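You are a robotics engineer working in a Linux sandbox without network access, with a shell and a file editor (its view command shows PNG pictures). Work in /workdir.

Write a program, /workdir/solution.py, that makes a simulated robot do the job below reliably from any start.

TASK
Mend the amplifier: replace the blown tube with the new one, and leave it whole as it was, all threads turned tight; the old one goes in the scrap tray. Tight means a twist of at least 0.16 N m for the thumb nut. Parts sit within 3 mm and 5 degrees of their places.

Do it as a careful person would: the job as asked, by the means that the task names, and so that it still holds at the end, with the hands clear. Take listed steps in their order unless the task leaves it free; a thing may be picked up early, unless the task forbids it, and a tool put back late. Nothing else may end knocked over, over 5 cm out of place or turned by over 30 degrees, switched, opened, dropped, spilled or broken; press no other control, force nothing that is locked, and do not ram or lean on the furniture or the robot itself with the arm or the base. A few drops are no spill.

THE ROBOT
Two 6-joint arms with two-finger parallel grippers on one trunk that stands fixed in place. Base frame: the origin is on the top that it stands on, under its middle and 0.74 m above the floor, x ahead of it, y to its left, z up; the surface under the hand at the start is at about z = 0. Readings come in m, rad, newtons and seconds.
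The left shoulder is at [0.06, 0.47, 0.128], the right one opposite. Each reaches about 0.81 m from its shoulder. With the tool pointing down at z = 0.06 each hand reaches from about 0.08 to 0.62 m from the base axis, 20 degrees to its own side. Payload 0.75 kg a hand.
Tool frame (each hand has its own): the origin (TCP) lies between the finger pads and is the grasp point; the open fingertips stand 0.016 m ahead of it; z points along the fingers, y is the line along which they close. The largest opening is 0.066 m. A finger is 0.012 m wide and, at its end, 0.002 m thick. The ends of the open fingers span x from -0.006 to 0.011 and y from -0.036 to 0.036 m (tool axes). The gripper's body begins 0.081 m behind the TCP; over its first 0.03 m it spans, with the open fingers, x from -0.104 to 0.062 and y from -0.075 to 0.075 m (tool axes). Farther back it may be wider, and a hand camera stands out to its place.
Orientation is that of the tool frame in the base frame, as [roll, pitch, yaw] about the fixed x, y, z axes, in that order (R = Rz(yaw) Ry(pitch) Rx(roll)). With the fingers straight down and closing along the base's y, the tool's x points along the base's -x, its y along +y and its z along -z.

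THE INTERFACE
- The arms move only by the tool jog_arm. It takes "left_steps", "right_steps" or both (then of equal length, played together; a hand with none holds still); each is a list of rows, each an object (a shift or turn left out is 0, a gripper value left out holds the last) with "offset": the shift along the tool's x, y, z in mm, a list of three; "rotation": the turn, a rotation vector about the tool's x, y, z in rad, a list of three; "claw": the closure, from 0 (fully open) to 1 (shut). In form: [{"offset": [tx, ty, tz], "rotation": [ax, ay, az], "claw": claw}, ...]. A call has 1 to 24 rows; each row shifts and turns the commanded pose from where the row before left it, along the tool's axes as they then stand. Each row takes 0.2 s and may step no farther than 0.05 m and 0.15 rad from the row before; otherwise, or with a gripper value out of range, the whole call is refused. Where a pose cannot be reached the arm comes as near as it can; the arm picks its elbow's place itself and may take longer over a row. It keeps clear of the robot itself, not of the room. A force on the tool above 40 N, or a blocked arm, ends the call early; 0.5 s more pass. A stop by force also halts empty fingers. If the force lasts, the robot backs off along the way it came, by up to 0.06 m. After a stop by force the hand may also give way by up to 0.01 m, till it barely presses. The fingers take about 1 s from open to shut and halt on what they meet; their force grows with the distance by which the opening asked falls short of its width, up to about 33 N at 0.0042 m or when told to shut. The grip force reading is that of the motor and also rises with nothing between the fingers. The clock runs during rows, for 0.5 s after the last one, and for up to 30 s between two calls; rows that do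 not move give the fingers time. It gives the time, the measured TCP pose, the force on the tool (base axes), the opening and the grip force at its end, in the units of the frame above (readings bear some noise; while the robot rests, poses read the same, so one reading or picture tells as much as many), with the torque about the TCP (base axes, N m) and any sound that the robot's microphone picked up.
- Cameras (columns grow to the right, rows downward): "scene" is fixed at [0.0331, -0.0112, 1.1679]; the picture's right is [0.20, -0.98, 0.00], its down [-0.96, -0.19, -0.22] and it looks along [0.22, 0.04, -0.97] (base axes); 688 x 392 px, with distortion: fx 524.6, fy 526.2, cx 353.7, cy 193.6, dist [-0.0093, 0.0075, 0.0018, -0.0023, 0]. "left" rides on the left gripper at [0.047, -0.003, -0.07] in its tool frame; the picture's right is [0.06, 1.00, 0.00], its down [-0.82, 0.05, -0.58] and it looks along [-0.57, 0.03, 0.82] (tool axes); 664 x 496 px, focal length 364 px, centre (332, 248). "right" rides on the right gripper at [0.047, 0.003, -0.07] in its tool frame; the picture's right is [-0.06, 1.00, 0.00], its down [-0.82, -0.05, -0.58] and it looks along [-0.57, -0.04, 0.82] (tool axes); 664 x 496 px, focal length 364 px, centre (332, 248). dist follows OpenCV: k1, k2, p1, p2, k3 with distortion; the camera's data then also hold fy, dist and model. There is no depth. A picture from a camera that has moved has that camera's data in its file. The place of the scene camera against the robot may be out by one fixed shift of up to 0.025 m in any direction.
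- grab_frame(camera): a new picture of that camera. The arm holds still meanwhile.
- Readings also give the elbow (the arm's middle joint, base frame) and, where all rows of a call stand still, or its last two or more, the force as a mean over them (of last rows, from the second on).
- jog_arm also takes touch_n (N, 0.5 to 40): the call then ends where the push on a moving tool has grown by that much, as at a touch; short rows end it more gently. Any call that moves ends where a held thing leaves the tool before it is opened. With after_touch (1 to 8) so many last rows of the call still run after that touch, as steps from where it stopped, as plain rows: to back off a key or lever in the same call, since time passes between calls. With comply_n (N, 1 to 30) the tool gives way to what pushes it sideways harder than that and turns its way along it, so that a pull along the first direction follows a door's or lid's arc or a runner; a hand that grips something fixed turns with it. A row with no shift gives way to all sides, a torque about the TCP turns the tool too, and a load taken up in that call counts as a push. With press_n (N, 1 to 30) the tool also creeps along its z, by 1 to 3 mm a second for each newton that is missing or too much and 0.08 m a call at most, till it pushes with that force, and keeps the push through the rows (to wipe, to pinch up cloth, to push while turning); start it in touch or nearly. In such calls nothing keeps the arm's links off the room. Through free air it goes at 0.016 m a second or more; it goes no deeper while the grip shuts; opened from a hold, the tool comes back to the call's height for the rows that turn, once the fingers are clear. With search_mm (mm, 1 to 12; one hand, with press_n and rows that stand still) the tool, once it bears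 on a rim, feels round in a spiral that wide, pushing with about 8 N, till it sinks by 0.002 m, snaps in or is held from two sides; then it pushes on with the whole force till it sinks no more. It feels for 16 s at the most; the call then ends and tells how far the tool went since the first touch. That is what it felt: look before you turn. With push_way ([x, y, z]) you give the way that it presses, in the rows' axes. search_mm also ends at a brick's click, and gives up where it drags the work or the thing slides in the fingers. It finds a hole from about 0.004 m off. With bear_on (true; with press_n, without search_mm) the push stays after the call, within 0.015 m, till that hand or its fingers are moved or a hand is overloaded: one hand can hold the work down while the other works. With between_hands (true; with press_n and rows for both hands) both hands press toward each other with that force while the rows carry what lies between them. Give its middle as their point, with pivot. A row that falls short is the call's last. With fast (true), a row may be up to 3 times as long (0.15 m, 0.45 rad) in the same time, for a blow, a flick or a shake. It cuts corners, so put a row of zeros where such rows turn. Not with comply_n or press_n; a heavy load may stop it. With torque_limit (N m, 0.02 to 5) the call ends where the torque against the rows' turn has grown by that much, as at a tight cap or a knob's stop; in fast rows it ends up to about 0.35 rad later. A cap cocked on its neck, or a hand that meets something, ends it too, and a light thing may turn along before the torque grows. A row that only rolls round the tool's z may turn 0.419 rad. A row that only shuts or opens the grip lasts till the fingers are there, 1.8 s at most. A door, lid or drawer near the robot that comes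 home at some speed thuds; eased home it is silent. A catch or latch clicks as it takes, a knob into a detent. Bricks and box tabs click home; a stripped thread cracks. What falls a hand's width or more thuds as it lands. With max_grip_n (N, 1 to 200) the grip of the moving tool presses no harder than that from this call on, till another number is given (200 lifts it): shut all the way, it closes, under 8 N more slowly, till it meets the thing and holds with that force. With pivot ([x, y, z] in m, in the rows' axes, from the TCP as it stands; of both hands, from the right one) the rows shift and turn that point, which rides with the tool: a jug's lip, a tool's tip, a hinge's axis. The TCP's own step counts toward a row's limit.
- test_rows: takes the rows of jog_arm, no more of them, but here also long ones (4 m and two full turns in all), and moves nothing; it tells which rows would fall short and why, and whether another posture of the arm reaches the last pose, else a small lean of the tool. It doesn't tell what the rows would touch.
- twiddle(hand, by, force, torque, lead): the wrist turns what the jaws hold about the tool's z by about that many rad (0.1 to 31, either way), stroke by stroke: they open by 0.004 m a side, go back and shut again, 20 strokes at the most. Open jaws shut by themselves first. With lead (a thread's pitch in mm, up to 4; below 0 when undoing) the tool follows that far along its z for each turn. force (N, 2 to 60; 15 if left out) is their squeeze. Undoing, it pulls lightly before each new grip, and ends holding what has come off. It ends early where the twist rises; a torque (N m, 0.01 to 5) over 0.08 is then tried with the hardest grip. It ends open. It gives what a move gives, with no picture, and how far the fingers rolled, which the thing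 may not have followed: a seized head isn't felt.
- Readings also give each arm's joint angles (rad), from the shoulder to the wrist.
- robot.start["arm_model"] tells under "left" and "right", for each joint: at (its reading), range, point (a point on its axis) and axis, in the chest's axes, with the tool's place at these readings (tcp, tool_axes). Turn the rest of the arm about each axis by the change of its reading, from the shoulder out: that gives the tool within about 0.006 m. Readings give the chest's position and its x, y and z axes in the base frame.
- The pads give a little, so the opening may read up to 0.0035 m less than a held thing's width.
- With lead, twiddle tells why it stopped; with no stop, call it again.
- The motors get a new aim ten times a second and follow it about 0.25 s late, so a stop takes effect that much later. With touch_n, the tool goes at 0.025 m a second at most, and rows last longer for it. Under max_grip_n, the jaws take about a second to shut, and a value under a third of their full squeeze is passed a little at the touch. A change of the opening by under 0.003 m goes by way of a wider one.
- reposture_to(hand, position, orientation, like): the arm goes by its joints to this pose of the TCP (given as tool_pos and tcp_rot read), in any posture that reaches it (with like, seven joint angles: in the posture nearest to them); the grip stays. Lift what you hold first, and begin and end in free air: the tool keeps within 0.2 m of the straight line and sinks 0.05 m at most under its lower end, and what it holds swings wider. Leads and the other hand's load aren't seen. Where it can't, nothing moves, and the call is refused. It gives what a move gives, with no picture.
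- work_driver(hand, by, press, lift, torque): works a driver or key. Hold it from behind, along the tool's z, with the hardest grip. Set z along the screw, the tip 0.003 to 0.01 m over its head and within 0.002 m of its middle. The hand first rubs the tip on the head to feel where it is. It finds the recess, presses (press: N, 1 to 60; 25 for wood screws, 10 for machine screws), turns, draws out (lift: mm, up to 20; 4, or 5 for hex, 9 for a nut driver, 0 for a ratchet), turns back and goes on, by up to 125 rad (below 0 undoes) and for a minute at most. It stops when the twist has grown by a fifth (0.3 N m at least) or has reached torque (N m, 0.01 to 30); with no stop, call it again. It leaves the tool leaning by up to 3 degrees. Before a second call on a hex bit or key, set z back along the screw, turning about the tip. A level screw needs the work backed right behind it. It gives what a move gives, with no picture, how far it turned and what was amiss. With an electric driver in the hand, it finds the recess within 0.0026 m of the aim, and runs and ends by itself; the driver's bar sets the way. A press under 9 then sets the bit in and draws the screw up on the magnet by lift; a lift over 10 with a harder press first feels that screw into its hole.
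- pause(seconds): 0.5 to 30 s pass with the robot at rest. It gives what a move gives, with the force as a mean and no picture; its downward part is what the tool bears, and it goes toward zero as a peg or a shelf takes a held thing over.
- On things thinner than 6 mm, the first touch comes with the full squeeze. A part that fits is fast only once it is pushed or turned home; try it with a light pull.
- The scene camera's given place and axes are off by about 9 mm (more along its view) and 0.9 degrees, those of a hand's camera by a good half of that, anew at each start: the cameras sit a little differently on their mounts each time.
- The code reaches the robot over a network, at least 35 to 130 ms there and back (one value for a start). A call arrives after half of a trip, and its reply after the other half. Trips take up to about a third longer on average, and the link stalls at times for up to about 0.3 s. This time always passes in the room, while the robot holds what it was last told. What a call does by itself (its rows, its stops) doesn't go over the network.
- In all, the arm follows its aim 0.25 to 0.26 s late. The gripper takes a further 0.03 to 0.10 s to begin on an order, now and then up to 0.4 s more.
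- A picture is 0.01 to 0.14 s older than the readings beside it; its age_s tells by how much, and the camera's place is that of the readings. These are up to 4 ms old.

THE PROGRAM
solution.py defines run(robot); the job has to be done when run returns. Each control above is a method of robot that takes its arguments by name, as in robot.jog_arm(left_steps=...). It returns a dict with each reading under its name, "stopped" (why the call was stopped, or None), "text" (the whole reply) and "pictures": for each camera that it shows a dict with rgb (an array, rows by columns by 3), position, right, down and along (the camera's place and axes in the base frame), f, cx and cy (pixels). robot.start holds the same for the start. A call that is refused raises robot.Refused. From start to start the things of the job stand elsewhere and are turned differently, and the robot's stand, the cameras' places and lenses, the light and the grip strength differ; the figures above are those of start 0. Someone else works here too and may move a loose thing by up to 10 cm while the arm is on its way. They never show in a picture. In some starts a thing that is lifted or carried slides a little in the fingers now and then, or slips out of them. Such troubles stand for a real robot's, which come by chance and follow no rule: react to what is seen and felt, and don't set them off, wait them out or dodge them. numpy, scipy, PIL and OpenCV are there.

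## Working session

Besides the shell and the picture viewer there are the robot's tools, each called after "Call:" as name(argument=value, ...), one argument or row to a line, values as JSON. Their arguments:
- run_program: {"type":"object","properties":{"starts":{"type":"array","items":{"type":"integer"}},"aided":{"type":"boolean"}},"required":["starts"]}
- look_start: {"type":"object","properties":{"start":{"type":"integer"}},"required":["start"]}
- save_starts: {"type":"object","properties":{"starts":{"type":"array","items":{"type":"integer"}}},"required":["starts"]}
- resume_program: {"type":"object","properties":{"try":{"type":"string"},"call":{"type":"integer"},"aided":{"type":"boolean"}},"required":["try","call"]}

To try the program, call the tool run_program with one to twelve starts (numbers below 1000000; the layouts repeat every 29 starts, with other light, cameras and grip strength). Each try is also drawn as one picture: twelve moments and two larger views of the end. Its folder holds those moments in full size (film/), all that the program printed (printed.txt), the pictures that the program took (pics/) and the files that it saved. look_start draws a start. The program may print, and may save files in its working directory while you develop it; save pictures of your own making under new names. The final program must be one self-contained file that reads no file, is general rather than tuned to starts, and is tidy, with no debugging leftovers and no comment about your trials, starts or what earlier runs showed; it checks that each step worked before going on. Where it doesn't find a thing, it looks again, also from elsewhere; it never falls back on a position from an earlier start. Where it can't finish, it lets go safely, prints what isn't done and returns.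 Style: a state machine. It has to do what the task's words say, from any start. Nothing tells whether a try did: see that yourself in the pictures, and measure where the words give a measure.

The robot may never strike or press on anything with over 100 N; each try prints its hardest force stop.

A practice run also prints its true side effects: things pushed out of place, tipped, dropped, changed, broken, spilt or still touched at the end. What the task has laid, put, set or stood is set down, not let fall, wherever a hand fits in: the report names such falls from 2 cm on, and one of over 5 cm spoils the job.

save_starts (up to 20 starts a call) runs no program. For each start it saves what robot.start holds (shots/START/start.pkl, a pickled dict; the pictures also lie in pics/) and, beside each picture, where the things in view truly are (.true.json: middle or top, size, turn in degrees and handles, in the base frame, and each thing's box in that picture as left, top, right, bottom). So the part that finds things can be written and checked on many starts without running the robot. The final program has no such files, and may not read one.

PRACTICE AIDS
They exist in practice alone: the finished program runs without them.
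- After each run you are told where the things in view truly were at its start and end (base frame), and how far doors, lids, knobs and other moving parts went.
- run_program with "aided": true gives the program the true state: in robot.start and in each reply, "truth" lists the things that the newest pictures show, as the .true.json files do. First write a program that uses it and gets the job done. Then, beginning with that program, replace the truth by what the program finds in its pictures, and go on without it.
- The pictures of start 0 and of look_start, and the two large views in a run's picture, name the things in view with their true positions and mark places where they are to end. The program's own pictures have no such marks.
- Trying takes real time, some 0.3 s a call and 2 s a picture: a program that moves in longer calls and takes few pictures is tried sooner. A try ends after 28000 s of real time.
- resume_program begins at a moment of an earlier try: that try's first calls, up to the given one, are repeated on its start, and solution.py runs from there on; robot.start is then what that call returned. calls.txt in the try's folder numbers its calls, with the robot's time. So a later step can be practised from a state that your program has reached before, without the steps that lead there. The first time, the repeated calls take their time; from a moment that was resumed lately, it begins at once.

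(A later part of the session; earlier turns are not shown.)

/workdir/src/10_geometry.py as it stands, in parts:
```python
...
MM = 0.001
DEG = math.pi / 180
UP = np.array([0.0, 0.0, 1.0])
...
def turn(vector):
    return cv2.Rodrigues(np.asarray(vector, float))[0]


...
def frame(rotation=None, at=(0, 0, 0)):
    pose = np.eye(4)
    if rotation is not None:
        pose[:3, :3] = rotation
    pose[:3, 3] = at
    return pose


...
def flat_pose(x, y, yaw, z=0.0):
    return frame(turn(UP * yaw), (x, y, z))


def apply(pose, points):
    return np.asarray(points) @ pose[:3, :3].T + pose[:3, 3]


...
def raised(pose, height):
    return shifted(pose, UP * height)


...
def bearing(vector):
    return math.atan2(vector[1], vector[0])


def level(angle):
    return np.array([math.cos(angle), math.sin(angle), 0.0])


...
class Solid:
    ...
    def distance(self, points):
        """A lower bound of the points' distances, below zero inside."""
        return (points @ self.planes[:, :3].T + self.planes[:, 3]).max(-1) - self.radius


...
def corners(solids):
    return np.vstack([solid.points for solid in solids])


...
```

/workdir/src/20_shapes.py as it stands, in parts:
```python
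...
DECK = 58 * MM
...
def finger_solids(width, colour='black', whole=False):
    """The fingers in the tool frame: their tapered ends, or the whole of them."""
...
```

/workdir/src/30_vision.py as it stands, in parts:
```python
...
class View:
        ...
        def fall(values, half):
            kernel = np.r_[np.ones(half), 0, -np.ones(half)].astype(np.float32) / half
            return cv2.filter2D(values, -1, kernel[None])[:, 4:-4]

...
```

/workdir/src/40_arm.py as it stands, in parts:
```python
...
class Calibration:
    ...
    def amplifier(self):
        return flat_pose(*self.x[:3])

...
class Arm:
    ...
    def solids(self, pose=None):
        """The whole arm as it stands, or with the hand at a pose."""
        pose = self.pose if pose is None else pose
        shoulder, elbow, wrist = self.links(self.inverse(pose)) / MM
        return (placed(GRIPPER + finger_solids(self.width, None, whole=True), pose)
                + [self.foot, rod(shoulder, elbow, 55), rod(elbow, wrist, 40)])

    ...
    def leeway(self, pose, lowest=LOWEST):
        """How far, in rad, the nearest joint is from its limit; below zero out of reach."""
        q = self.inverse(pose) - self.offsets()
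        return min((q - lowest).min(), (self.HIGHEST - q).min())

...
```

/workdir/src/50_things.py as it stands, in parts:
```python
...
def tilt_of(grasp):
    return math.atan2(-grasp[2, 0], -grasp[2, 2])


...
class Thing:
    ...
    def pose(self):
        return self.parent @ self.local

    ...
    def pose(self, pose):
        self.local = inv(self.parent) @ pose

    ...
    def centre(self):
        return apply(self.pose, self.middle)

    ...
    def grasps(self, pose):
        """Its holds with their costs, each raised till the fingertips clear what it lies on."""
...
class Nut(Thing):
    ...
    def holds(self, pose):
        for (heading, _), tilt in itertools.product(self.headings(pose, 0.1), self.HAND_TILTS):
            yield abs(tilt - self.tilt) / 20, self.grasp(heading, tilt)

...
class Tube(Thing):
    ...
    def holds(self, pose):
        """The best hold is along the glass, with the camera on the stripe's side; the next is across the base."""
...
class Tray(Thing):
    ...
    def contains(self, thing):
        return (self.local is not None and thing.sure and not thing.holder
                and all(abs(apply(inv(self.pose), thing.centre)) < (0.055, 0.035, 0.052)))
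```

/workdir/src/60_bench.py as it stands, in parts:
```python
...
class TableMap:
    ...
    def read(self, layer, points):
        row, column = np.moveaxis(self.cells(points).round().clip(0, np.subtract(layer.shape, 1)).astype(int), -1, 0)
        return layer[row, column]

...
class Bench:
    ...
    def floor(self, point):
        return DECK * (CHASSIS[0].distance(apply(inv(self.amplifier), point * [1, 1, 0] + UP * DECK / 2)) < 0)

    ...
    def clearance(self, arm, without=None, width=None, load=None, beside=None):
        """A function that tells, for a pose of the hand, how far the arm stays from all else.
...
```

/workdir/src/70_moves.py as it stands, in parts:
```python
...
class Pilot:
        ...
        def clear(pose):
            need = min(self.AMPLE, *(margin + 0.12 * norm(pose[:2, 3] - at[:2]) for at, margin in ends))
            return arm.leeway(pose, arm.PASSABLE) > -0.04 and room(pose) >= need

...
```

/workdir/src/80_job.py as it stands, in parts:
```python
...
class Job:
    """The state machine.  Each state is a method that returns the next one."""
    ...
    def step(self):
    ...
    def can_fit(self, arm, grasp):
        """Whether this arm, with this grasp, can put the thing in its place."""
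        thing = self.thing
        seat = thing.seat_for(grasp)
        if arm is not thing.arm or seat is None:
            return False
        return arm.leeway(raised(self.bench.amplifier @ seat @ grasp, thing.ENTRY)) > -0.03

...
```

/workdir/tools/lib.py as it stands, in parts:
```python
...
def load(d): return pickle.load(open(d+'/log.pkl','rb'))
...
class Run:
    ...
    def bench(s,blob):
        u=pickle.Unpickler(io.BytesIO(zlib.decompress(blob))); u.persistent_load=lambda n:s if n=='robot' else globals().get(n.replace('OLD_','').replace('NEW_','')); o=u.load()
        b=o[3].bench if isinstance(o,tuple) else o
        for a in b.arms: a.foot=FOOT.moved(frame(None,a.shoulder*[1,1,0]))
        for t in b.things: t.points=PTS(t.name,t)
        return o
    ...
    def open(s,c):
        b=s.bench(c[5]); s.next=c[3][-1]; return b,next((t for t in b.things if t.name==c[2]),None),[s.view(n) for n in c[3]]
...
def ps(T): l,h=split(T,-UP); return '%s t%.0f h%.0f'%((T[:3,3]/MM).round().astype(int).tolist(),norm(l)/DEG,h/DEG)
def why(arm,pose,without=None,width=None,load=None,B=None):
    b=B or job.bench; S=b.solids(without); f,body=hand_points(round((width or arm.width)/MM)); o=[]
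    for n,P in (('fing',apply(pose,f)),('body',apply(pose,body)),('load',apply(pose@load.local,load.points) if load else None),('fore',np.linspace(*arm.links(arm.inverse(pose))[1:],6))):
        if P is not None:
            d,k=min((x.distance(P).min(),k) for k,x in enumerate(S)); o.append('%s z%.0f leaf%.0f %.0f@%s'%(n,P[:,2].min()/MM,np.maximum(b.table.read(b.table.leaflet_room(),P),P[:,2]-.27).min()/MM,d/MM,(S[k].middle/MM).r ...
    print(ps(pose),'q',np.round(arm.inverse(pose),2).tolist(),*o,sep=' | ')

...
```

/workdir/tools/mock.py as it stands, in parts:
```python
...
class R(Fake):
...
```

View /workdir/runs/032_start2004/film.png

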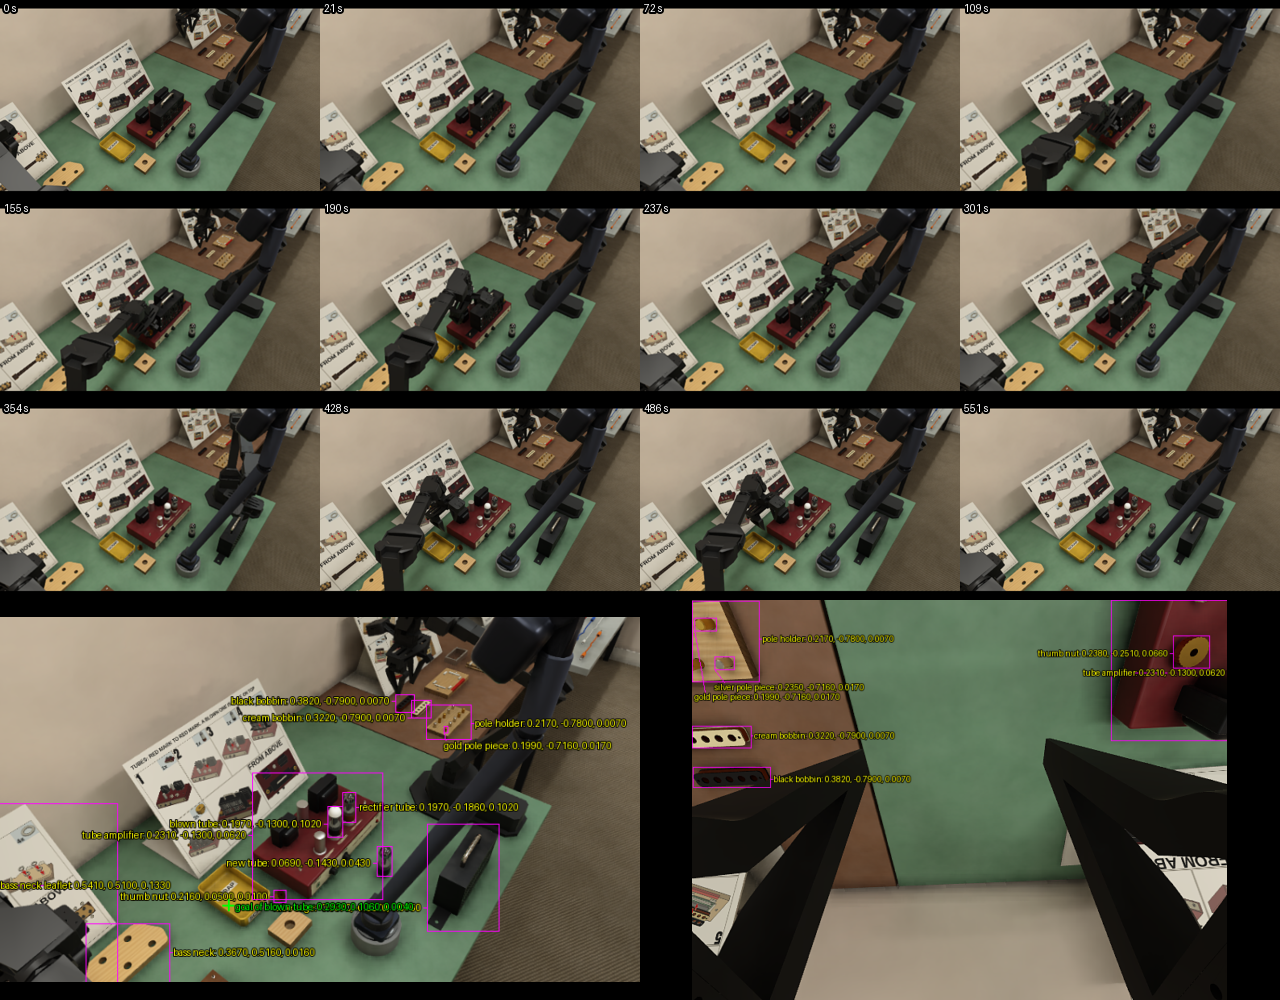

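```bash
cd /workdir && cat tools/mock.py; cat src/10_geometry.py
```

```text
exec(open('/workdir/tools/lib.py').read())
import time,types,traceback
class R(Fake):
    class Refused(Exception): pass
    n=0
    def grab_frame(s,camera): return s.start
def play(s,rows,may_stop=False,**o):
    job.robot.n+=1
    for r in rows:
        assert norm(r.get('offset',0))<50.01 and norm(r.get('rotation',0))<(.15 if 'offset' in r else .419),r
        if 'claw' in r: s.width=job.thing.WIDTH if r['claw']==1 else (1-r['claw'])*.066
    assert len(rows)<=24 or not o
    s.joints=s.aim.copy(); s.torque=np.array([0,0,.3*(getattr(job.thing,'turns',0)>5.5)]); s.force=np.zeros(3)
    lee=min((s.joints-s.LOWEST).min(),(s.HIGHEST-s.joints).min())
    if lee<-.05: out.append('LIMIT%.2f in %s'%(lee,job.state.__name__))
Arm.play=play; Lag.lead=lambda s,w:np.zeros(6); Arm.see_fingers=lambda s,v:True; Arm.view_of=lambda s,p:None
def lower(s,pose,depth): s.move(raised(pose,-{'start_nut':.010,'fit_cage':.016,'plug_in':.016}.get(job.state.__name__,.007))); out.append('>'+s.side[0]+ps(s.pose)) if job.state.__name__ in('set_aside','scrap') and (V or 'nut' not in job.thing.name or s.pose[2,3]<.05) else 0
Arm.lower=lower
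_g=Arm.grip
def grip(s): _g(s); out.append('<'+s.side[0]+ps(s.pose)) if V or job.thing.name=='new tube' else 0
Arm.grip=grip
Bench.look=lambda b,arm,**k:types.SimpleNamespace(exact=True,pose=arm.pose@arm.mount())
_ov=Bench.overview
def ov(b,seek=False):
    if not b.sighted:
        _ov(b,True); b.new.pose=NEW; b.tray.pose=TR; v=_ov(b); b.new.local=b.tray.local=None
        err=np.subtract(T['tube cage']['centre'][:2],b.calibration.x[:2]); b.calibration.x[:3]=*T['tube cage']['centre'][:2],0
        for n in('bare','ever_bare','paper'): setattr(b.table,n,np.roll(getattr(b.table,n),np.round(err/b.table.PITCH).astype(int),(0,1)))
        g=b.table.grid; a=g-b.amplifier[:3,3]
        b.table.bare|=(a[...,0]<.14)&(a[...,1]<.17)&(a[...,1]>-.46)&(g[...,0]>-.03)&(norm(g-[.06,-.47,0],axis=-1)>.12)
    return types.SimpleNamespace(exact=True)
Bench.overview=ov
def locate(b,th,views,within=0):
    if th.local is None: th.pose=NEW if th is b.new else TR
    if th in b.nuts and th.near_seat(.004,.01): th.local=raised(th.seat,(6-th.turns)*MM)
    return True
Job.finish=lambda s:[s.pilot.stow(a) for a in s.bench.arms] and None
Bench.locate=locate; Bench.gauge=lambda b,th,*a,**k:setattr(th,"marked",True) or True
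if '-w' in sys.argv:
    _t=Pilot.travel
    def tr(s,arm,goal):
        try: _t(s,arm,goal)
        except Trouble:
            print(arm.side); why(arm,arm.pose,arm.held,load=arm.held); why(arm,goal,arm.held,load=arm.held); print('other',ps(s.bench.other(arm).pose))
            room=s.bench.clearance(arm,arm.held,load=arm.held)
            for way in list(s.ways(arm,goal,lambda p:False))[::2]:
                J=[arm.inverse(p) for p in (arm.pose,*way)]; P=[p for a,b in zip(J,J[1:]) for p in arm.between(a,b,.02)]
                w=min(P,key=room); print('%.0f lee %.2f'%(room(w)/MM,min(arm.leeway(p,arm.PASSABLE) for p in P)),end=' '); why(arm,w,arm.held,load=arm.held)
            raise
    Pilot.travel=tr
V='-v' in sys.argv; rng=np.random.default_rng(int(os.environ.get('SEED',0)))
for s in [int(a) for a in sys.argv[1:] if a[0]!='-'] or range(29):
    d=pickle.load(open(f'shots/{s}/start.pkl','rb')); T={t['name']:t for t in json.load(open(f'shots/{s}/pics/000_scene.true.json'))['things']}
    n=T['new tube']; rot=turn(UP*(n['yaw']+90)*DEG)
    if '-r' in sys.argv: rot=turn(UP*rng.uniform(0,7))
    if n['tilt']>5: rot=turn(level({4:-96,8:0,18:20,27:15}[s]*DEG+math.pi/2+('-r' in sys.argv and s!=8)*rng.uniform(0,7))*n['tilt']*DEG)@rot
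    NEW=frame(rot,n['centre']-rot[:,2]*.043); TR=flat_pose(*T['scrap tray inside']['top'][:2],0)
    print0=print; job=Job(R(d)); out=[]
    if '-o' in sys.argv:
        for i in (3,21): job.bench.calibration.x[i:i+6]=rng.normal(0,1.7*DEG,6)
    0; t=time.time(); slow=(0,'')
    while job.state:
        t1=time.time(); nm=job.state.__name__; k=len(job.troubles); job.step(); slow=max(slow,(round(time.time()-t1),nm))
        if job.troubles[k:]: out.append('!!'+nm+':'+job.troubles[-1]); break
    print(s,*out,'calls',job.robot.n,'%.0fs'%(time.time()-t),slow)
if 'X' in os.environ: exec(os.environ['X'])
"""Replace the blown tube of the amplifier.

The job is a state machine (class Job, at the end).  Things are found by fitting outlines of
their known shapes to the pictures.  The same fits calibrate the arms' joints and the hand
cameras while the job runs, so poses below are true poses unless they are called readings.
"""
import collections
import copy
import functools
import itertools
import math
import re

import cv2
import numpy as np
from numpy.linalg import inv, norm
from scipy.spatial import ConvexHull
from scipy.spatial.transform import Rotation

MM = 0.001
DEG = math.pi / 180
UP = np.array([0.0, 0.0, 1.0])


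class Trouble(Exception):
    """A step did not work."""


# ---------------------------------------------------------------- geometry

def turn(vector):
    return cv2.Rodrigues(np.asarray(vector, float))[0]


def turn_of(matrix):
    return Rotation.from_matrix(matrix[:3, :3]).as_rotvec()


def frame(rotation=None, at=(0, 0, 0)):
    pose = np.eye(4)
    if rotation is not None:
        pose[:3, :3] = rotation
    pose[:3, 3] = at
    return pose


def step_pose(step):
    return frame(turn(step[:3]), step[3:])


def pose_step(pose):
    return np.r_[turn_of(pose), pose[:3, 3]]


def flat_pose(x, y, yaw, z=0.0):
    return frame(turn(UP * yaw), (x, y, z))


def apply(pose, points):
    return np.asarray(points) @ pose[:3, :3].T + pose[:3, 3]


def spun(pose, angle):
    """The pose turned about its own z."""
    return pose @ flat_pose(0, 0, angle)


def shifted(pose, shift):
    return frame(pose[:3, :3], pose[:3, 3] + shift)


def raised(pose, height):
    return shifted(pose, UP * height)


def drawn_up(hand, height):
    """A hand's pose, raised without a shift along the line on which its fingers close."""
    way = UP - hand[:3, 1] * hand[2, 1]
    return shifted(hand, way * height / max(way[2], 0.5))


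def backed(pose, distance):
    """The pose drawn back along its own z."""
    return shifted(pose, -pose[:3, 2] * distance)


def swung(pose, vector, centre):
    """The pose turned by a rotation vector about a point."""
    rotation = turn(vector)
    return frame(rotation, centre - rotation @ centre) @ pose


def unit(vectors):
    return vectors / np.maximum(norm(vectors, axis=-1, keepdims=True), 1e-12)


def wrap(angle):
    return (angle + math.pi) % (2 * math.pi) - math.pi


def bearing(vector):
    return math.atan2(vector[1], vector[0])


def level(angle):
    return np.array([math.cos(angle), math.sin(angle), 0.0])


def turn_between(a, b):
    """The shortest rotation vector that takes direction a to direction b."""
    axis = np.cross(a, b)
    return unit(axis) * math.atan2(norm(axis), np.dot(a, b))


def split(pose, axis=UP):
    """How the pose's z leans from this axis (a rotation vector), and its yaw with the lean undone."""
    lean = turn_between(axis, pose[:3, 2])
    return lean, bearing(turn(-lean) @ pose[:3, 0] * axis[2])


def circle(count):
    return wrap(np.arange(count) * 2 * math.pi / count)


def ramp(value, zero, one):
    return np.clip((value - zero) / (one - zero), 0, 1)


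def hand_pose(at, heading, tilt=0.0):
    """Fingers down, the camera looking toward heading; tilt leans the fingers that way."""
    return frame(turn(UP * heading) @ turn([0, -tilt, 0]) @ np.diag([-1.0, 1.0, -1.0]), at)


class Solid:
    """The convex hull of points, rounded by a radius.  Without a colour it only hides things."""

    def __init__(self, points, colour=None, radius=0.0):
        self.points, self.colour, self.radius = np.asarray(points, float), colour, radius
        hull = ConvexHull(self.points)
        faces = hull.equations
        face, corner = np.nonzero(hull.neighbors > np.arange(len(faces))[:, None])
        other = hull.neighbors[face, corner]
        sharp = (faces[face, :3] * faces[other, :3]).sum(1) < 0.99999
        self.edges = np.c_[hull.simplices[face, corner - 1], hull.simplices[face, corner - 2]][sharp]
        self.sides = faces[np.c_[face, other][sharp]]
        self.planes = np.unique(faces.round(7), axis=0)
        self.middle = self.points.mean(0)
        self.size = norm(self.points - self.middle, axis=1).max() + radius

    def moved(self, pose):
        result, back = copy.copy(self), inv(pose)
        result.points, result.middle = apply(pose, self.points), apply(pose, self.middle)
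        result.sides, result.planes = self.sides @ back, self.planes @ back
        return result

    def outline(self, eye, gap):
        """Points of the outline seen from eye, gap rad apart, and their outward normals."""
        facing = self.sides[..., :3] @ eye + self.sides[..., 3] > 0
        a, b = self.points[self.edges[facing[:, 0] != facing[:, 1]].T]
        normal = unit(np.cross(a - eye, b - eye))
        normal *= -np.sign(normal @ (self.middle - eye))[:, None]
        count = np.maximum(1, np.round(norm(unit(a - eye) - unit(b - eye), axis=1) / gap)).astype(int)
        edge = np.repeat(np.arange(len(a)), count)
        share = (np.arange(len(edge)) - (np.cumsum(count) - count)[edge] + 0.5) / count[edge]
        return a[edge] + (b - a)[edge] * share[:, None] + normal[edge] * self.radius, normal[edge]

    def blocks(self, eye, points, length=1.0):
        """Which rays from eye through the points meet the solid, up to length times as far."""
        slope = (points - eye) @ self.planes[:, :3].T
        room = self.radius - self.planes[:, :3] @ eye - self.planes[:, 3]
        cut = room / np.where(abs(slope) < 1e-12, 1e-12, slope)
        enter = np.where(slope < 0, cut, 0).max(1, initial=0)
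        leave = np.where(slope >= 0, cut, length).min(1, initial=length)
        return enter < leave

    def distance(self, points):
        """A lower bound of the points' distances, below zero inside."""
        return (points @ self.planes[:, :3].T + self.planes[:, 3]).max(-1) - self.radius


def box(xs, ys, zs, colour=None, radius=0.0):
    """A box from its ranges in mm."""
    ranges = [(low + radius, high - radius) for low, high in (xs, ys, zs)]
    return Solid(np.array(list(itertools.product(*ranges))) * MM, colour, radius * MM)


def lathe(profile, colour=None, at=(0, 0), sides=20):
    """An upright round solid from (radius, height) pairs in mm."""
    ring = np.array([level(a) for a in circle(sides)]) / math.cos(math.pi / sides)
    return Solid(np.vstack([ring * r + [*at, z] for r, z in profile]) * MM, colour)


def rod(a, b, radius, colour=None, sides=8):
    """A round bar between two points, in mm."""
    a, way = np.asarray(a), np.subtract(b, a)
    bar = lathe([(radius, 0), (radius, norm(way))], colour, sides=sides)
    return bar.moved(frame(turn(turn_between(UP, way)), a * MM))


def placed(solids, pose):
    return [solid.moved(pose) for solid in solids]


def corners(solids):
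    return np.vstack([solid.points for solid in solids])


def filling(solids, gap=0.016):
    """The solids' corners, and points about gap apart between them."""
    share = np.linspace(0, 1, 17)[:, None, None, None]
    inner = np.vstack([(s.points * share + s.points[:, None] * (1 - share)).reshape(-1, 3) for s in solids])
    cells = np.round(inner / gap) @ [1, 1e3, 1e6]
    return np.vstack([corners(solids), inner[np.unique(cells, return_index=True)[1]]])
```

```bash
cd /workdir && sed -n 80,140p exp/dev.py; cat src/30_vision.py
```

```text
            for n in ('NUT','CAGE','TUBE','TRAY'):
                if o is globals()[n]: return n
GRID=TableMap().grid
def dumps(obj):
    b=io.BytesIO(); _P(b).dump(obj); return zlib.compress(b.getvalue())
def unsnap(robot):
    u=pickle.Unpickler(io.BytesIO(zlib.decompress(base64.b64decode(SNAP)))); u.persistent_load=lambda n:robot if n=='robot' else globals().get(n)
    NCALL[0],NFIT[0],AMP0[:],obj=u.load(); return obj
VIEWS=[]; SNAPS=[]
def record(name):
    old=getattr(Bench,name)
    def f(b,*a,**k):
        CASES.append((NCALL[0]+1,name,a[0].side if a else 'scene',[len(VIEWS)],k,dumps(b)))
        v=old(b,*a,**k); v.no=len(VIEWS); side=a[0].side if a else 'scene'
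        VIEWS.append(dict(call=NCALL[0],log=len(LOG)-1,side=side,pose=v.pose,amp=b.amplifier,exact=v.exact,hid=zlib.compress(v.hidden.tobytes()))); return v
    setattr(Bench,name,f)
record('look'); record('overview')
def run(robot):
    robot=Rec(robot)
    try:
        job=unsnap(robot) if 'SNAP' in globals() else Job(robot)
        if 'PREP' in globals(): PREP(job)
        while job.state:
            name=job.state.__name__; n=len(job.troubles)
            if name!='choose':
                say(f'=== #{NCALL[0]} {name} {job.thing and job.thing.name}'); SNAPS.append((NCALL[0],name,dumps((NCALL[0],NFIT[0],AMP0,job))))
                if 'STOP' in globals() and STOP(job): break
            job.step()
            for t in job.troubles[n:]: say('!!! TROUBLE',t)
    except BaseException: say('!!! CRASH',traceback.format_exc()); print(traceback.format_exc()[-300:])
    finally:
        for n,kw,o in LOG:
            for p in (o.get('pictures') or {}).values():
                if p['rgb'].ndim==3: p['rgb']=cv2.imencode('.jpg',p['rgb'],[cv2.IMWRITE_JPEG_QUALITY,96,cv2.IMWRITE_JPEG_SAMPLING_FACTOR,cv2.IMWRITE_JPEG_SAMPLING_FACTOR_444])[1].ravel()
        pickle.dump(LOG,open('log.pkl','wb')); pickle.dump(dict(views=VIEWS,snaps=SNAPS,cases=CASES),open('dev.pkl','wb'))
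# ---------------------------------------------------------------- vision

SHINY = ('glass', 'mirror')


def sample(image, pixels):
    pixels = pixels.astype(np.float32)
    return cv2.remap(image, pixels[..., 0], pixels[..., 1], cv2.INTER_LINEAR, borderMode=cv2.BORDER_REPLICATE)


def paint_hull(mask, pixels, margin):
    hull = cv2.convexHull(pixels.clip(-9000, 9000).round().astype(np.int32))
    cv2.fillConvexPoly(mask, hull, 1)
    cv2.polylines(mask, [hull], True, 1, max(1, 2 * margin))


class View:
    """A picture, its colour classes (0 to 1 a pixel) and its camera."""

    def __init__(self, picture):
        rgb, self.focal = np.ascontiguousarray(picture['rgb']), picture['f']
        self.centre = np.array([picture['cx'], picture['cy']]) - 0.5
        self.size = np.array(rgb.shape[1::-1])
        if 'dist' in picture:
            lens = np.array([[self.focal, 0, self.centre[0]], [0, picture['fy'], self.centre[1]], [0, 0, 1]])
            plain = lens.copy()
            plain[1, 1] = self.focal
            rgb = cv2.undistort(rgb, lens, np.array(picture['dist'], float), None, plain)
        axes = np.c_[picture['right'], picture['down'], picture['along']]
        self.pose = frame(Rotation.from_matrix(axes).as_matrix(), picture['position'])
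        self.image = cv2.GaussianBlur(rgb.astype(np.float32), (0, 0), 0.8)
        self.hidden, self.exact = np.zeros(rgb.shape[:2], np.uint8), False
        self.maps = self.classify()
        self.grain = self.edge_ways()

    def edge_ways(self):
        """For each pixel, the cosine and sine of twice its edge's angle; zeros where there is no edge."""
        shade = np.log(self.image + 12)
        gx, gy = (cv2.Sobel(shade, -1, *order, scale=1 / 8) for order in ((1, 0), (0, 1)))
        strength = (gx * gx + gy * gy).sum(2, keepdims=True) + 0.04 ** 2
        return cv2.GaussianBlur(np.dstack([(gx * gx - gy * gy).sum(2), (2 * gx * gy).sum(2)]) / strength, (0, 0), 1)

    def hues(self):
        r, g, b = np.moveaxis(self.image + 6, 2, 0)
        return np.log(r / g), np.log(g / b), self.image.max(2)

    def balance(self):
        """Even out colour cast and brightness by the green table."""
        warm, gold, value = self.hues()
        table = self.image[(warm < 0) & (gold - warm > 0.3) & (value > 60)]
        if len(table) > 0.01 * value.size:
            self.image *= (TABLE_RGB / np.percentile(table, 70, axis=0)).clip(0.7, 1.4).astype(np.float32)

    def classify(self):
        glare = ramp(self.image[..., 0], 215, 240)
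        self.balance()
        warm, gold, value = self.hues()
        green = ramp(gold - warm, 0.17, 0.33) * ramp(warm, -0.02, -0.1) * ramp(value, 22, 40)
        red = ramp(warm - gold, 0.1, 0.32) * ramp(gold, 0.4, 0.22)
        yellow = ramp(gold, 0.4, 0.7) * ramp(warm, -0.1, 0) * ramp(warm, 0.65, 0.5)
        grey = np.clip(1 - green - red - yellow, 0, 1)
        return dict(green=green, red=red, yellow=yellow, black=ramp(value, 70, 45),
                    dark=grey * ramp(value, 125, 95), light=grey * ramp(value, 95, 125), grey=grey,
                    brass=np.maximum(ramp(gold, 0.4, 0.7) * ramp(warm, -0.15, -0.05), glare),
                    crimson=ramp(warm - 1.5 * gold, 0.3, 0.6),
                    mirror=0.3 * grey, glass=0.4 * ramp(abs(warm) + abs(gold), 0.6, 0.2),
                    white=grey * ramp(value, 110, 140) * ramp(warm + gold, 0.35, 0.25))

    def pixels(self, points):
        """Pixels of points that are given in the camera's frame."""
        return points[..., :2] / np.maximum(points[..., 2:], 1e-3) * self.focal + self.centre

    def project(self, points):
        return self.pixels(apply(inv(self.pose), points))

    def shows(self, pixels, margin=4):
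        inside = ((pixels > margin) & (pixels < self.size - 1 - margin)).all(-1)
        column, row = np.moveaxis(np.clip(pixels, 0, self.size - 1).astype(int), -1, 0)
        return inside & (self.hidden[row, column] < 0.5)

    def share(self, points):
        return self.shows(self.project(points)).mean()

    def on_plane(self, pixel, height):
        ray = self.pose[:3, :3] @ np.r_[(pixel - self.centre) / self.focal, 1]
        return self.pose[:3, 3] + ray * (height - self.pose[2, 3]) / min(ray[2], -1e-3)

    def cover(self, solids, margin):
        """The part of the picture that these solids cover."""
        mask, back = np.zeros_like(self.hidden), inv(self.pose)
        for solid in solids:
            seen = apply(back, solid.points)
            if seen[:, 2].min() > 0:
                paint_hull(mask, self.pixels(seen), margin)
        return mask

    def outline(self, camera, solids, others=(), keep=None):
        """Visible outline points, normals and colours; camera is the pose in the solids' frame."""
        eye = camera[:3, 3]
        gaps = [np.clip(0.25 * s.size / norm(s.middle - eye), 2 / self.focal, 6 / self.focal) for s in solids]
        parts = [(*s.outline(eye, gaps[k]), k) for k, s in enumerate(solids) if s.colour]
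        points, normals = (np.vstack([part[i] for part in parts]) for i in (0, 1))
        owner = np.concatenate([np.full(len(part[0]), part[2]) for part in parts])
        colours = np.array([s.colour or '' for s in solids])[owner]
        seen = apply(inv(camera), points)
        good = (seen[:, 2] > 0.01) & self.shows(self.pixels(seen))
        if keep:
            good &= keep(points)
        aside = normals * seen[:, 2:] * 3 / self.focal
        near, rays = eye + (points - eye) * 0.985, unit(points - eye)
        for k, solid in enumerate([*solids, *others]):
            way = solid.middle - eye
            i = np.flatnonzero(good & (owner != k) & (way @ way - (rays @ way) ** 2 < (solid.size + 0.008) ** 2))
            if len(i):
                alike = (colours[i] == solid.colour) | (solid.colour is None)
                good[i] = ~(solid.blocks(eye, near[i] - aside[i]) | solid.blocks(eye, near[i] + aside[i])
                            | alike & solid.blocks(eye, points[i] + aside[i], 9))
        return points[good], normals[good], colours[good]

    def merits(self, solids, pose, shifts, others=()):
        """How well the colours end at the solids' outline for each shift, summed; and its length."""
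        camera = inv(pose) @ self.pose
        points, normals, colours = self.outline(camera, solids, placed(others, inv(pose)))
        if not len(points):
            return np.zeros(len(shifts)), 0
        moved = self.project(apply(pose, points)[:, None] + shifts)
        return self.drops(moved, unit((normals @ camera[:3, :3])[:, :2]), colours, 2.5).sum(0), len(points)

    def drops(self, pixels, ways, colours, band):
        """By how much each row's colour falls off across its pixels."""
        inner, outer = (self.classes_at(pixels + ways[:, None] * side, colours) for side in (-band, band))
        return inner - outer + self.glints(pixels, ways, colours)

    def glints(self, pixels, ways, colours):
        """Glass has no colour of its own: for its rows, any edge that runs the right way counts."""
        found, glass = np.zeros(pixels.shape[:2], np.float32), np.isin(colours, SHINY)
        if glass.any():
            x, y = ways[glass].T
            found[glass] = 0.7 * (sample(self.grain, pixels[glass]) * np.c_[x * x - y * y, 2 * x * y][:, None]).sum(2)
        return found

    def classes_at(self, pixels, colours):
        """Each row of pixels looked up in the map of that row's colour."""
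        found = np.zeros(pixels.shape[:2], np.float32)
        for colour in set(colours):
            found[colours == colour] = sample(self.maps[colour], pixels[colours == colour])
        return found

    def find_edges(self, pixels, ways, colours, reach):
        """How far along ways each colour ends, in pixels, and whether it does so within reach."""
        across = ways[:, None, ::-1] * [1, -1]

        def shades_along(line):
            return sum(sample(self.image, line + across * a) for a in (-1.5, 0, 1.5)) / 3

        def fall(values, half):
            kernel = np.r_[np.ones(half), 0, -np.ones(half)].astype(np.float32) / half
            return cv2.filter2D(values, -1, kernel[None])[:, 4:-4]

        steps = np.arange(-reach - 4, reach + 5.0)
        line, steps = pixels[:, None] + ways[:, None] * steps[:, None], steps[4:-4]
        sharpness = norm(fall(np.log(shades_along(line) + 12), 2), axis=2)
        drop = fall(self.classes_at(line, colours), 4) + 0.8 * sharpness / (sharpness + 0.25)
        drop += self.glints(line[:, 4:-4], ways, colours) - 0.2 * np.isin(colours, SHINY)[:, None]
        best = (drop - 0.25 * abs(steps) / reach).argmax(1)
        offset = steps[best]
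        for _ in range(2):
            shades = shades_along(pixels[:, None] + ways[:, None] * (offset[:, None] + np.arange(-3, 3.1, 0.5))[..., None])
            outer = shades[:, -2:].mean(1, keepdims=True)
            change = shades[:, :2].mean(1, keepdims=True) - outer
            contrast = (change ** 2).sum(2) + 1e-6
            offset = offset + 6.5 * ((((shades - outer) * change).sum(2) / contrast).clip(0, 1).mean(1) - 0.5)
        plain = contrast[:, 0] > np.clip(0.25 * shades.mean((1, 2)), 5, 10) ** 2
        return offset, plain & (drop[np.arange(len(best)), best] > 0.5)


class Fit:
    """Fits unknowns x (prior: zero mean, covariance cov) so that outlines meet the pictures' edges.

    camera(view, x) is the camera's pose in the frame of the solids.  The results are x, cov,
    count (outline points that lie on an edge) and score (their share).
    """

    def __init__(self, views, solids, camera, cov, others=(), keep=None, tries=3):
        self.views, self.solids, self.camera, self.others, self.keep = views, solids, camera, others, keep
        values, vectors = np.linalg.eigh(cov)
        self.root = vectors * np.sqrt(values.clip(0))
        results = [self.refine(start) for start in self.starts(tries)]
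        self.score, self.count, white, information = max(results, key=lambda r: r[0] - 0.002 * r[2] @ r[2])
        self.x, self.cov = self.root @ white, self.root @ inv(information) @ self.root.T

    def linearise(self, view, white):
        """Outline pixels, their normals and colours, and how they move with the whitened unknowns."""
        x = self.root @ white
        camera = self.camera(view, x)
        back = inv(camera)
        moves = np.array([back @ self.camera(view, x + 1e-5 * e) for e in np.eye(len(x))])
        moves = np.c_[moves[:, 2, 1], moves[:, 0, 2], moves[:, 1, 0], moves[:, :3, 3]].T / 1e-5 @ self.root
        points, normals, colours = view.outline(camera, self.solids, self.others, self.keep)
        seen = apply(back, points)
        flow = -np.cross(moves[:3].T, seen[:, None]) - moves[3:].T
        depth = seen[:, None, 2:]
        flow = (flow[..., :2] - flow[..., 2:] * seen[:, None, :2] / depth) * view.focal / depth
        return view.pixels(seen), unit((normals @ camera[:3, :3])[:, :2]), colours, flow

    def starts(self, tries):
        """The most promising of many draws from the prior."""
        draws = np.random.default_rng(0).normal(0, 1.2, (2500, self.root.shape[1]))
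        draws[0] = 0
        merit, widest = -0.002 * (draws ** 2).sum(1) * 6 / draws.shape[1], 0.0
        for view in self.views:
            pixels, ways, colours, flow = self.linearise(view, draws[0])
            if len(pixels):
                spread = math.sqrt((flow ** 2).sum((1, 2)).mean() / 2)
                widest = max(widest, spread)
                moved = pixels[:, None] + np.einsum('kn,pnc->pkc', draws, flow, optimize=True)
                for band in (2, np.clip(spread / 3, 3, 9)):
                    merit += view.drops(moved, ways, colours, band).mean(0) / len(self.views)
        return draws[:1] if widest < 2 else draws[np.argsort(-merit)[:tries]]

    def refine(self, white):
        for reach in (10, 7, 4, 3, 3):
            offsets, slopes, total = [np.zeros(0)], [np.zeros((0, len(white)))], 0
            for view in self.views:
                pixels, ways, colours, flow = self.linearise(view, white)
                total += len(pixels)
                if len(pixels):
                    offset, found = view.find_edges(pixels, ways, colours, reach)
                    offsets.append(offset[found])
                    slopes.append((flow * ways[:, None]).sum(2)[found])
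            misses, slopes = np.concatenate(offsets), np.vstack(slopes)
            scale = max(1.0, reach / 2.5)
            for _ in range(4):
                weight = 0.5 / (1 + (misses / scale) ** 2) ** 2 / scale ** 2
                information = slopes.T @ (slopes * weight[:, None]) + np.eye(len(white))
                change = np.linalg.solve(information, slopes.T @ (weight * misses) - white)
                white, misses = white + change, misses - slopes @ change
        count = int((abs(misses) < 1.5).sum())
        return count / max(total, 10), count, white, information


def fit_thing(views, solids, guess, turns, shifts, others=(), axes=None, tries=3):
    """Fit a pose.  turns (degrees) and shifts (mm) are the guess's spreads, upright or in these axes.

    The last view's camera is taken as it is; the others may be a little off.
    """
    axes = frame(None, guess[:3, 3]) if axes is None else axes
    rest = inv(axes) @ guess
    spread = np.r_[np.multiply(turns, DEG), np.multiply(shifts, MM), np.full(3 * len(views) - 3, 1.2 * MM)]

    def camera(view, x):
        slips = np.r_[x[6:], 0, 0, 0].reshape(-1, 3)
        return inv(axes @ step_pose(x[:6]) @ rest) @ shifted(view.pose, slips[views.index(view)])

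    fit = Fit(views, solids, camera, np.diag(spread ** 2), placed(others, inv(guess)), tries=tries)
    fit.pose = axes @ step_pose(fit.x[:6]) @ rest
    fit.merit = merits(views, solids, fit.pose, np.zeros((1, 3)), others)[0]
    return fit


def merits(views, solids, pose, shifts, others=()):
    sums, lengths = zip(*(view.merits(solids, pose, shifts, others) for view in views))
    return sum(sums) / (sum(lengths) + 8)


def blobs(mask, least):
    """(area, middle) of the mask's patches, the largest first."""
    _, _, stats, middles = cv2.connectedComponentsWithStats(mask.astype(np.uint8))
    order = np.argsort(-stats[1:, 4]) + 1
    return [(stats[k, 4], middles[k]) for k in order if stats[k, 4] >= least]


def table_grid(xs, ys, pitch, height=0.0):
    x, y = np.meshgrid(np.arange(*xs, pitch), np.arange(*ys, pitch), indexing='ij')
    return np.stack([x, y, np.full_like(x, height)], -1)


def amplifier_guesses(view, solids):
    """Poses in which the amplifier fits a picture, the best first."""
    spots = table_grid((0, 0.65), (-0.6, 0.6), 0.008, DECK).reshape(-1, 3)
    spots = spots[view.shows(view.project(spots))]
    if len(spots) < 10:
        return []
    spread = 0.06 * view.focal / np.median(norm(spots - view.pose[:3, 3], axis=1))
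    redness = sample(cv2.GaussianBlur(view.maps['crimson'], (0, 0), spread), view.project(spots)[None])[0]
    spots = spots[np.argsort(-redness)[:1500]]
    guesses = []
    for yaw in circle(48):
        pose = flat_pose(*(spots[0] - 0.04 * level(yaw))[:2], yaw)
        merit = merits([view], solids, pose, spots - spots[0])
        guesses.append((merit.max(), shifted(pose, spots[merit.argmax()] - spots[0])))
    guesses.sort(key=lambda guess: -guess[0])
    fits = [fit_thing([view], solids, pose, (2, 2, 4), (8, 8, 6), tries=1) for _, pose in guesses[:5]]
    return [fit.pose for fit in sorted(fits, key=lambda fit: -fit.count) if fit.score > 0.45 and fit.count > 45]
```

```bash
cd /workdir && cat > tools/t53.py <<'E'
exec(open('/workdir/tools/lib.py').read())
r=Run('031_start306'); job=r.bench([s for s in r.snaps if s[0]==173][0][2])[3]; b=job.bench; th=job.thing
for arm in [b.right]:
    room=b.clearance(arm,th,th.gape,beside=[])
    for c,g in th.holds(th.pose):
        p=th.pose@g
        if p[2,2]<-0.3: print('hold tilt %.0f'%(tilt_of(g)/DEG),ps(p),'tip z %.1f'%(apply(p,corners(finger_solids(th.gape)))[:,2].min()/MM))
    for c,g in th.grasps(th.pose):
        p=th.pose@g; print('%.1f tilt %.0f fit %d lee %.2f room %.1f'%(c,tilt_of(g)/DEG,job.can_fit(arm,g),arm.leeway(p),room(p)/MM),end=' '); why(arm,p,th,th.gape)
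E
python3 tools/t53.py 2>&1 | tail -40 | cut -c1-260
```

```text
hold tilt -20 [306, -456, 17] t70 h-45 tip z 3.0
hold tilt -42 [310, -459, 24] t48 h-45 tip z 7.0
hold tilt -70 [314, -463, 25] t20 h-45 tip z 7.9
hold tilt -90 [317, -466, 24] t0 h-45 tip z 9.4
hold tilt -115 [320, -469, 21] t25 h-45 tip z 7.7
hold tilt -132 [321, -470, 18] t42 h-45 tip z 7.1
hold tilt -160 [322, -471, 13] t70 h-45 tip z 7.3
hold tilt 21 [306, -456, 17] t69 h135 tip z 11.5
hold tilt 35 [305, -455, 16] t55 h135 tip z 7.0
hold tilt 48 [306, -455, 18] t42 h135 tip z 7.1
hold tilt 70 [308, -457, 22] t20 h135 tip z 8.0
hold tilt 90 [310, -460, 24] t0 h135 tip z 9.4
hold tilt 115 [314, -463, 25] t25 h135 tip z 7.7
hold tilt 138 [317, -467, 24] t48 h135 tip z 7.0
hold tilt 160 [320, -469, 21] t70 h135 tip z 7.2
1.8 tilt -20 fit 0 lee -0.02 room -17.4 [306, -456, 17] t70 h-45 | q | [0.92, 0.38, 2.7, -1.43, 1.23, 3.08] | fing z4 leaf104 55@[ 234. -176.   33.] | body z-17 leaf103 -16@[ 234. -176.   33.] | fore z85 leaf244 25@[ 194. -176.   59.]
2.9 tilt -42 fit 0 lee 0.39 room 10.9 [310, -459, 24] t48 h-45 | q | [0.68, -0.01, 2.71, -1.3, 0.88, 2.56] | fing z7 leaf100 67@[ 234. -176.   33.] | body z24 leaf81 11@[ 234. -176.   33.] | fore z157 leaf205 69@[ 280. -246.   91.]
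4.2 tilt -70 fit 0 lee 0.51 room 13.9 [314, -463, 25] t20 h-45 | q | [0.26, -0.16, 2.57, -0.54, 0.63, 1.46] | fing z8 leaf82 80@[ 234. -176.   33.] | body z69 leaf52 42@[ 234. -176.   33.] | fore z212 leaf162 129@[ 280. -246.   91.]
5.2 tilt -90 fit 0 lee 0.69 room 15.4 [317, -466, 24] t0 h-45 | q | [0.02, -0.07, 2.4, -0.0, 0.8, 0.8] | fing z9 leaf65 93@[ 234. -176.   33.] | body z94 leaf32 64@[ 234. -176.   33.] | fore z224 leaf118 164@[ 194. -176.   59.]
6.5 tilt -115 fit 0 lee 0.92 room 2.5 [320, -469, 21] t25 h-45 | q | [-0.18, 0.17, 2.17, 0.26, 1.17, 0.45] | fing z8 leaf45 111@[ 234. -176.   33.] | body z68 leaf2 92@[ 234. -176.   33.] | fore z203 leaf63 195@[ 234. -176.   33.]
7.3 tilt -132 fit 0 lee 0.80 room 0.0 [321, -470, 18] t42 h-45 | q | [-0.26, 0.37, 2.02, 0.34, 1.42, 0.35] | fing z7 leaf36 120@[ 234. -176.   33.] | body z22 leaf0 110@[ 234. -176.   33.] | fore z167 leaf47 217@[ 234. -176.   33.]
8.8 tilt -160 fit 0 lee 0.41 room -52.2 [322, -471, 13] t70 h-45 | q | [-0.32, 0.69, 1.81, 0.44, 1.8, 0.27] | fing z7 leaf29 121@[ 234. -176.   33.] | body z-52 leaf0 135@[ 234. -176.   33.] | fore z82 leaf37 231@[ 234. -176.   33.]
0.0 tilt 15 fit 1 lee -4.10 room -73.4 [306, -456, 16] t75 h135 | q | [0.95, 0.48, -3.6, -1.42, 1.31, 0.02] | fing z6 leaf102 46@[ 234. -176.   33.] | body z-61 leaf107 -25@[ 234. -176.   33.] | fore z67 leaf243 9@[ 234. -176.   33.]
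0.3 tilt 21 fit 1 lee 0.39 room -57.6 [306, -456, 17] t69 h135 | q | [0.91, 0.37, 2.7, -1.43, 1.22, -0.08] | fing z11 leaf102 46@[ 234. -176.   33.] | body z-47 leaf103 -15@[ 234. -176.   33.] | fore z88 leaf245 27@[ 194. -302.   65.]
0.8 tilt 0 fit 0 lee -4.17 room -88.1 [306, -455, 19] t90 h135 | q | [0.98, 0.73, -3.68, -1.38, 1.54, 0.19] | fing z-10 leaf102 49@[ 234. -176.   33.] | body z-88 leaf115 -24@[ 234. -176.   33.] | fore z18 leaf215 -9@[ 234. -176.   33.]
1.0 tilt 35 fit 0 lee 0.37 room -17.2 [305, -455, 16] t55 h135 | q | [0.79, 0.13, 2.72, -1.38, 0.99, -0.34] | fing z7 leaf102 46@[ 234. -176.   33.] | body z-15 leaf95 -11@[ 234. -176.   33.] | fore z129 leaf231 60@[ 194. -302.   65.]
1.6 tilt 48 fit 0 lee 0.40 room -7.1 [306, -455, 18] t42 h135 | q | [0.63, -0.05, 2.7, -1.21, 0.79, -0.71] | fing z7 leaf100 51@[ 234. -176.   33.] | body z21 leaf83 -7@[ 234. -176.   33.] | fore z166 leaf195 76@[ 280. -246.   91.]
2.8 tilt 70 fit 0 lee 0.51 room 14.0 [308, -457, 22] t20 h135 | q | [0.3, -0.17, 2.58, -0.55, 0.63, -1.63] | fing z8 leaf87 65@[ 234. -176.   33.] | body z79 leaf63 21@[ 234. -176.   33.] | fore z209 leaf169 123@[ 280. -246.   91.]
3.8 tilt 90 fit 0 lee 0.67 room 15.4 [310, -460, 24] t0 h135 | q | [0.04, -0.08, 2.42, -0.0, 0.8, -2.32] | fing z9 leaf73 83@[ 234. -176.   33.] | body z94 leaf44 52@[ 234. -176.   33.] | fore z224 leaf122 164@[ 194. -176.   59.]
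5.0 tilt 115 fit 0 lee 0.37 room 12.5 [314, -463, 25] t25 h135 | q | [-0.16, 0.15, 2.2, 0.27, 1.17, -2.68] | fing z8 leaf60 106@[ 234. -176.   33.] | body z63 leaf12 81@[ 234. -176.   33.] | fore z206 leaf69 190@[ 234. -176.   33.]
6.2 tilt 138 fit 0 lee 0.24 room 0.0 [317, -467, 24] t48 h135 | q | [-0.27, 0.41, 1.99, 0.37, 1.51, -2.81] | fing z7 leaf49 120@[ 234. -176.   33.] | body z25 leaf0 108@[ 234. -176.   33.] | fore z158 leaf45 223@[ 234. -176.   33.]
7.2 tilt 160 fit 0 lee 0.18 room -12.8 [320, -469, 21] t70 h135 | q | [-0.32, 0.66, 1.82, 0.44, 1.81, -2.86] | fing z7 leaf40 121@[ 234. -176.   33.] | body z-13 leaf0 131@[ 234. -176.   33.] | fore z90 leaf40 229@[ 234. -176.   33.]
8.2 tilt 180 fit 0 lee 0.15 room -40.0 [321, -471, 22] t90 h135 | q | [-0.34, 0.87, 1.71, 0.51, 2.07, -2.88] | fing z-1 leaf33 122@[ 234. -176.   33.] | body z-40 leaf0 145@[ 234. -176.   33.] | fore z23 leaf30 233@[ 234. -176.   33.]
```

```bash
cd /workdir && python3 - <<'E'
import json,glob
for s in range(29):
    T={t['name']:t for t in json.load(open(f'shots/{s}/pics/000_scene.true.json'))['things']}
    r=T.get('tube rest'); c=T['tube cage']['centre']
    if r: print(s,[round((a-b)*1000) for a,b in zip(r['centre'][:2],c)],round(r['yaw']),end=' | ')
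print(r)
E
ls runs/032_start2005 runs/032_start2005/pics | head -20; grep -c . runs/032_start2005/calls.txt; head -3 runs/032_start2005/calls.txt
```

```text
4 [-137, 213] -96 | 6 [-50, 225] -90 | 8 [-125, 111] -99 | 15 [-50, 225] -90 | 17 [-50, 225] -90 | 18 [-83, 245] -100 | 24 [-50, 225] -90 | None
runs/032_start2005:
calls.txt
film
film.png
pics
printed.txt
solution.py

runs/032_start2005/pics:
000_left.json
000_left.png
000_right.json
000_right.png
000_scene.json
000_scene.png
001_scene.json
001_scene.png
002_right.json
002_right.png
005_right.json
679
1 0.2 s grab_frame
2 1.8 s grab_frame
3 3.5 s jog_arm
```

```bash
cd /workdir && python3 - <<'E'
s=open('tools/mock.py').read()
head=s[:s.index("V='-v' in sys.argv")]
open('tools/fall.py','w').write(head+'''
V='-v' in sys.argv; KIND=sys.argv[1]
def rest_pose(th,xy,tilt,rng,b):
    rot=turn(level(rng.uniform(0,7))*tilt*DEG)@turn(UP*rng.uniform(0,7)); p=frame(rot,np.r_[xy,0]-rot@th.middle*[1,1,0])
    fl=b.floor(np.r_[xy,0])+4*MM*all(abs(xy-b.tray.centre[:2])<(.07,.045))
    return raised(p,fl-apply(p,th.points)[:,2].min())
for k in range(int(sys.argv[2]),int(sys.argv[3])):
    rng=np.random.default_rng(k); s=k%29
    d=pickle.load(open(f'shots/{s}/start.pkl','rb')); T={t['name']:t for t in json.load(open(f'shots/{s}/pics/000_scene.true.json'))['things']}
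    n=T['new tube']; rot=turn(UP*(n['yaw']+90)*DEG)
    if n['tilt']>5: rot=turn(level({4:-96,8:0,18:20,27:15}[s]*DEG+math.pi/2)*n['tilt']*DEG)@rot
    NEW=frame(rot,n['centre']-rot[:,2]*.043); TR=flat_pose(*T['scrap tray inside']['top'][:2],0)
    job=Job(R(d)); out=[]; b=job.bench; job.step()
    for i in (3,21): b.calibration.x[i:i+6]=rng.normal(0,1.7*DEG,6)
    for m in b.nuts: m.local=flat_pose(.04,m.seat[1,3],0,DECK); m.parked=True; m.tight=False; m.turns=0
    if KIND=='nut':
        th=b.nuts[rng.integers(2)]; src=apply(b.amplifier,th.seat[:3,3])[:2]; tilts=[0,0,180,180,47,90]; sd=[.03,.05,.09]
        done=lambda:th.parked
    else:
        while not b.cage.parked: job.step()
        th=b.old if KIND=='old' else b.new
        while th is b.new and not b.tray.contains(b.old): job.step()
        a=rng.choice([0,0,1,rng.uniform()]); src=a*b.amplifier[:2,3]+(1-a)*(b.tray if th is b.old else th).centre[:2]; tilts=[92]; sd=[.04,.07]
        done=lambda:b.tray.contains(b.old) if th is b.old else th.done
    while True:
        p=rest_pose(th,src+rng.normal(0,rng.choice(sd),2),rng.choice(tilts),rng,b); P=apply(p,th.points)
        if min(x.distance(P).min() for x in b.solids(th)+[a.foot for a in b.arms])>-.5*MM: break
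    th.pose=p; th.parked=False; th.mishaps=1; out.clear(); t=time.time(); picks=0
    txt='%d L%d %s amp%s tilt%.0f dir%.0f'%(k,s,th.name[0],(apply(inv(b.amplifier),th.centre)/MM).round().astype(int).tolist(),math.acos(p[2,2].clip(-1,1))/DEG,bearing(p[:,2])/DEG)
    while job.state and not done() and picks<7 and len(job.troubles)<3:
        picks+=job.state==job.pick; job.step()
    print('ok' if done() else 'FAIL',picks,txt,*set(job.troubles),*(out if V else []),'%.0fs'%(time.time()-t),flush=True)
if 'X' in os.environ: exec(os.environ['X'])
''')
open('tools/fall2','w').write('''#!/bin/bash
cd /workdir; export OMP_NUM_THREADS=1; python3 tools/fall.py $1 0 $(($2/2)) > /tmp/f1 2>&1 & python3 tools/fall.py $1 $(($2/2)) $2 > /tmp/f2 2>&1; wait; cat /tmp/f1 /tmp/f2 > /tmp/fall_$1; cut -d' ' -f1,2 /tmp/fall_$1 | sort | uniq -c | tr '\\n' ';'; echo; grep -v ^ok /tmp/fall_$1 | sed 's/, /,/g; s/ the .* thumb nut//' | cut -c1-200 | head -40
''')
E
chmod +x tools/fall2; time tools/fall2 nut 120
```

```text
      2 FAIL 2;     10 FAIL 4;      9 FAIL 7;     58 ok 1;     34 ok 2;      5 ok 3;      2 ok 4;
FAIL 7 3 L3 l amp[-12,176,8] tilt180 dir-54 3s
FAIL 7 11 L11 l amp[-14,188,13] tilt90 dir-8 5s
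FAIL 4 12 L12 l amp[69,-18,70] tilt90 dir175 no hand can get at 2s
FAIL 7 21 L21 r amp[-141,14,8] tilt180 dir-1 6s
FAIL 4 26 L26 l amp[-61,130,10] tilt47 dir-82 no hand can get at 2s
FAIL 7 33 L4 l amp[-44,174,8] tilt180 dir174 4s
FAIL 7 35 L6 r amp[115,-243,8] tilt180 dir125 4s
FAIL 4 37 L8 r amp[1,-166,10] tilt47 dir23 no hand can get at 1s
FAIL 4 47 L18 r amp[44,-34,66] tilt0 dir0 no hand can get at 4s
FAIL 7 48 L19 l amp[55,147,66] tilt180 dir-144 3s
FAIL 2 52 L23 l amp[-49,166,8] tilt180 dir-74 there is no free place for 29s
FAIL 4 60 L2 l amp[47,36,68] tilt47 dir111 no hand can get at 2s
FAIL 4 67 L9 r amp[-117,-270,8] tilt180 dir46 no hand can get at 3s
FAIL 4 69 L11 l amp[152,88,10] tilt47 dir126 no hand can get at 3s
FAIL 4 78 L20 r amp[103,26,66] tilt0 dir0 no hand can get at 5s
FAIL 7 81 L23 l amp[-91,146,8] tilt180 dir-144 11s
FAIL 7 100 L13 l amp[-62,262,8] tilt180 dir-173 4s
FAIL 4 103 L16 l amp[35,173,10] tilt47 dir-25 no hand can get at 2s
FAIL 7 105 L18 l amp[-87,131,8] tilt180 dir-23 5s
FAIL 4 110 L23 r amp[41,-82,71] tilt90 dir-2 no hand can get at 1s
FAIL 2 119 L3 r amp[-10,-167,8] tilt180 dir-39 there is no free place for 13s
real	5m16.230s
user	10m8.996s
sys	0m5.055s
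```

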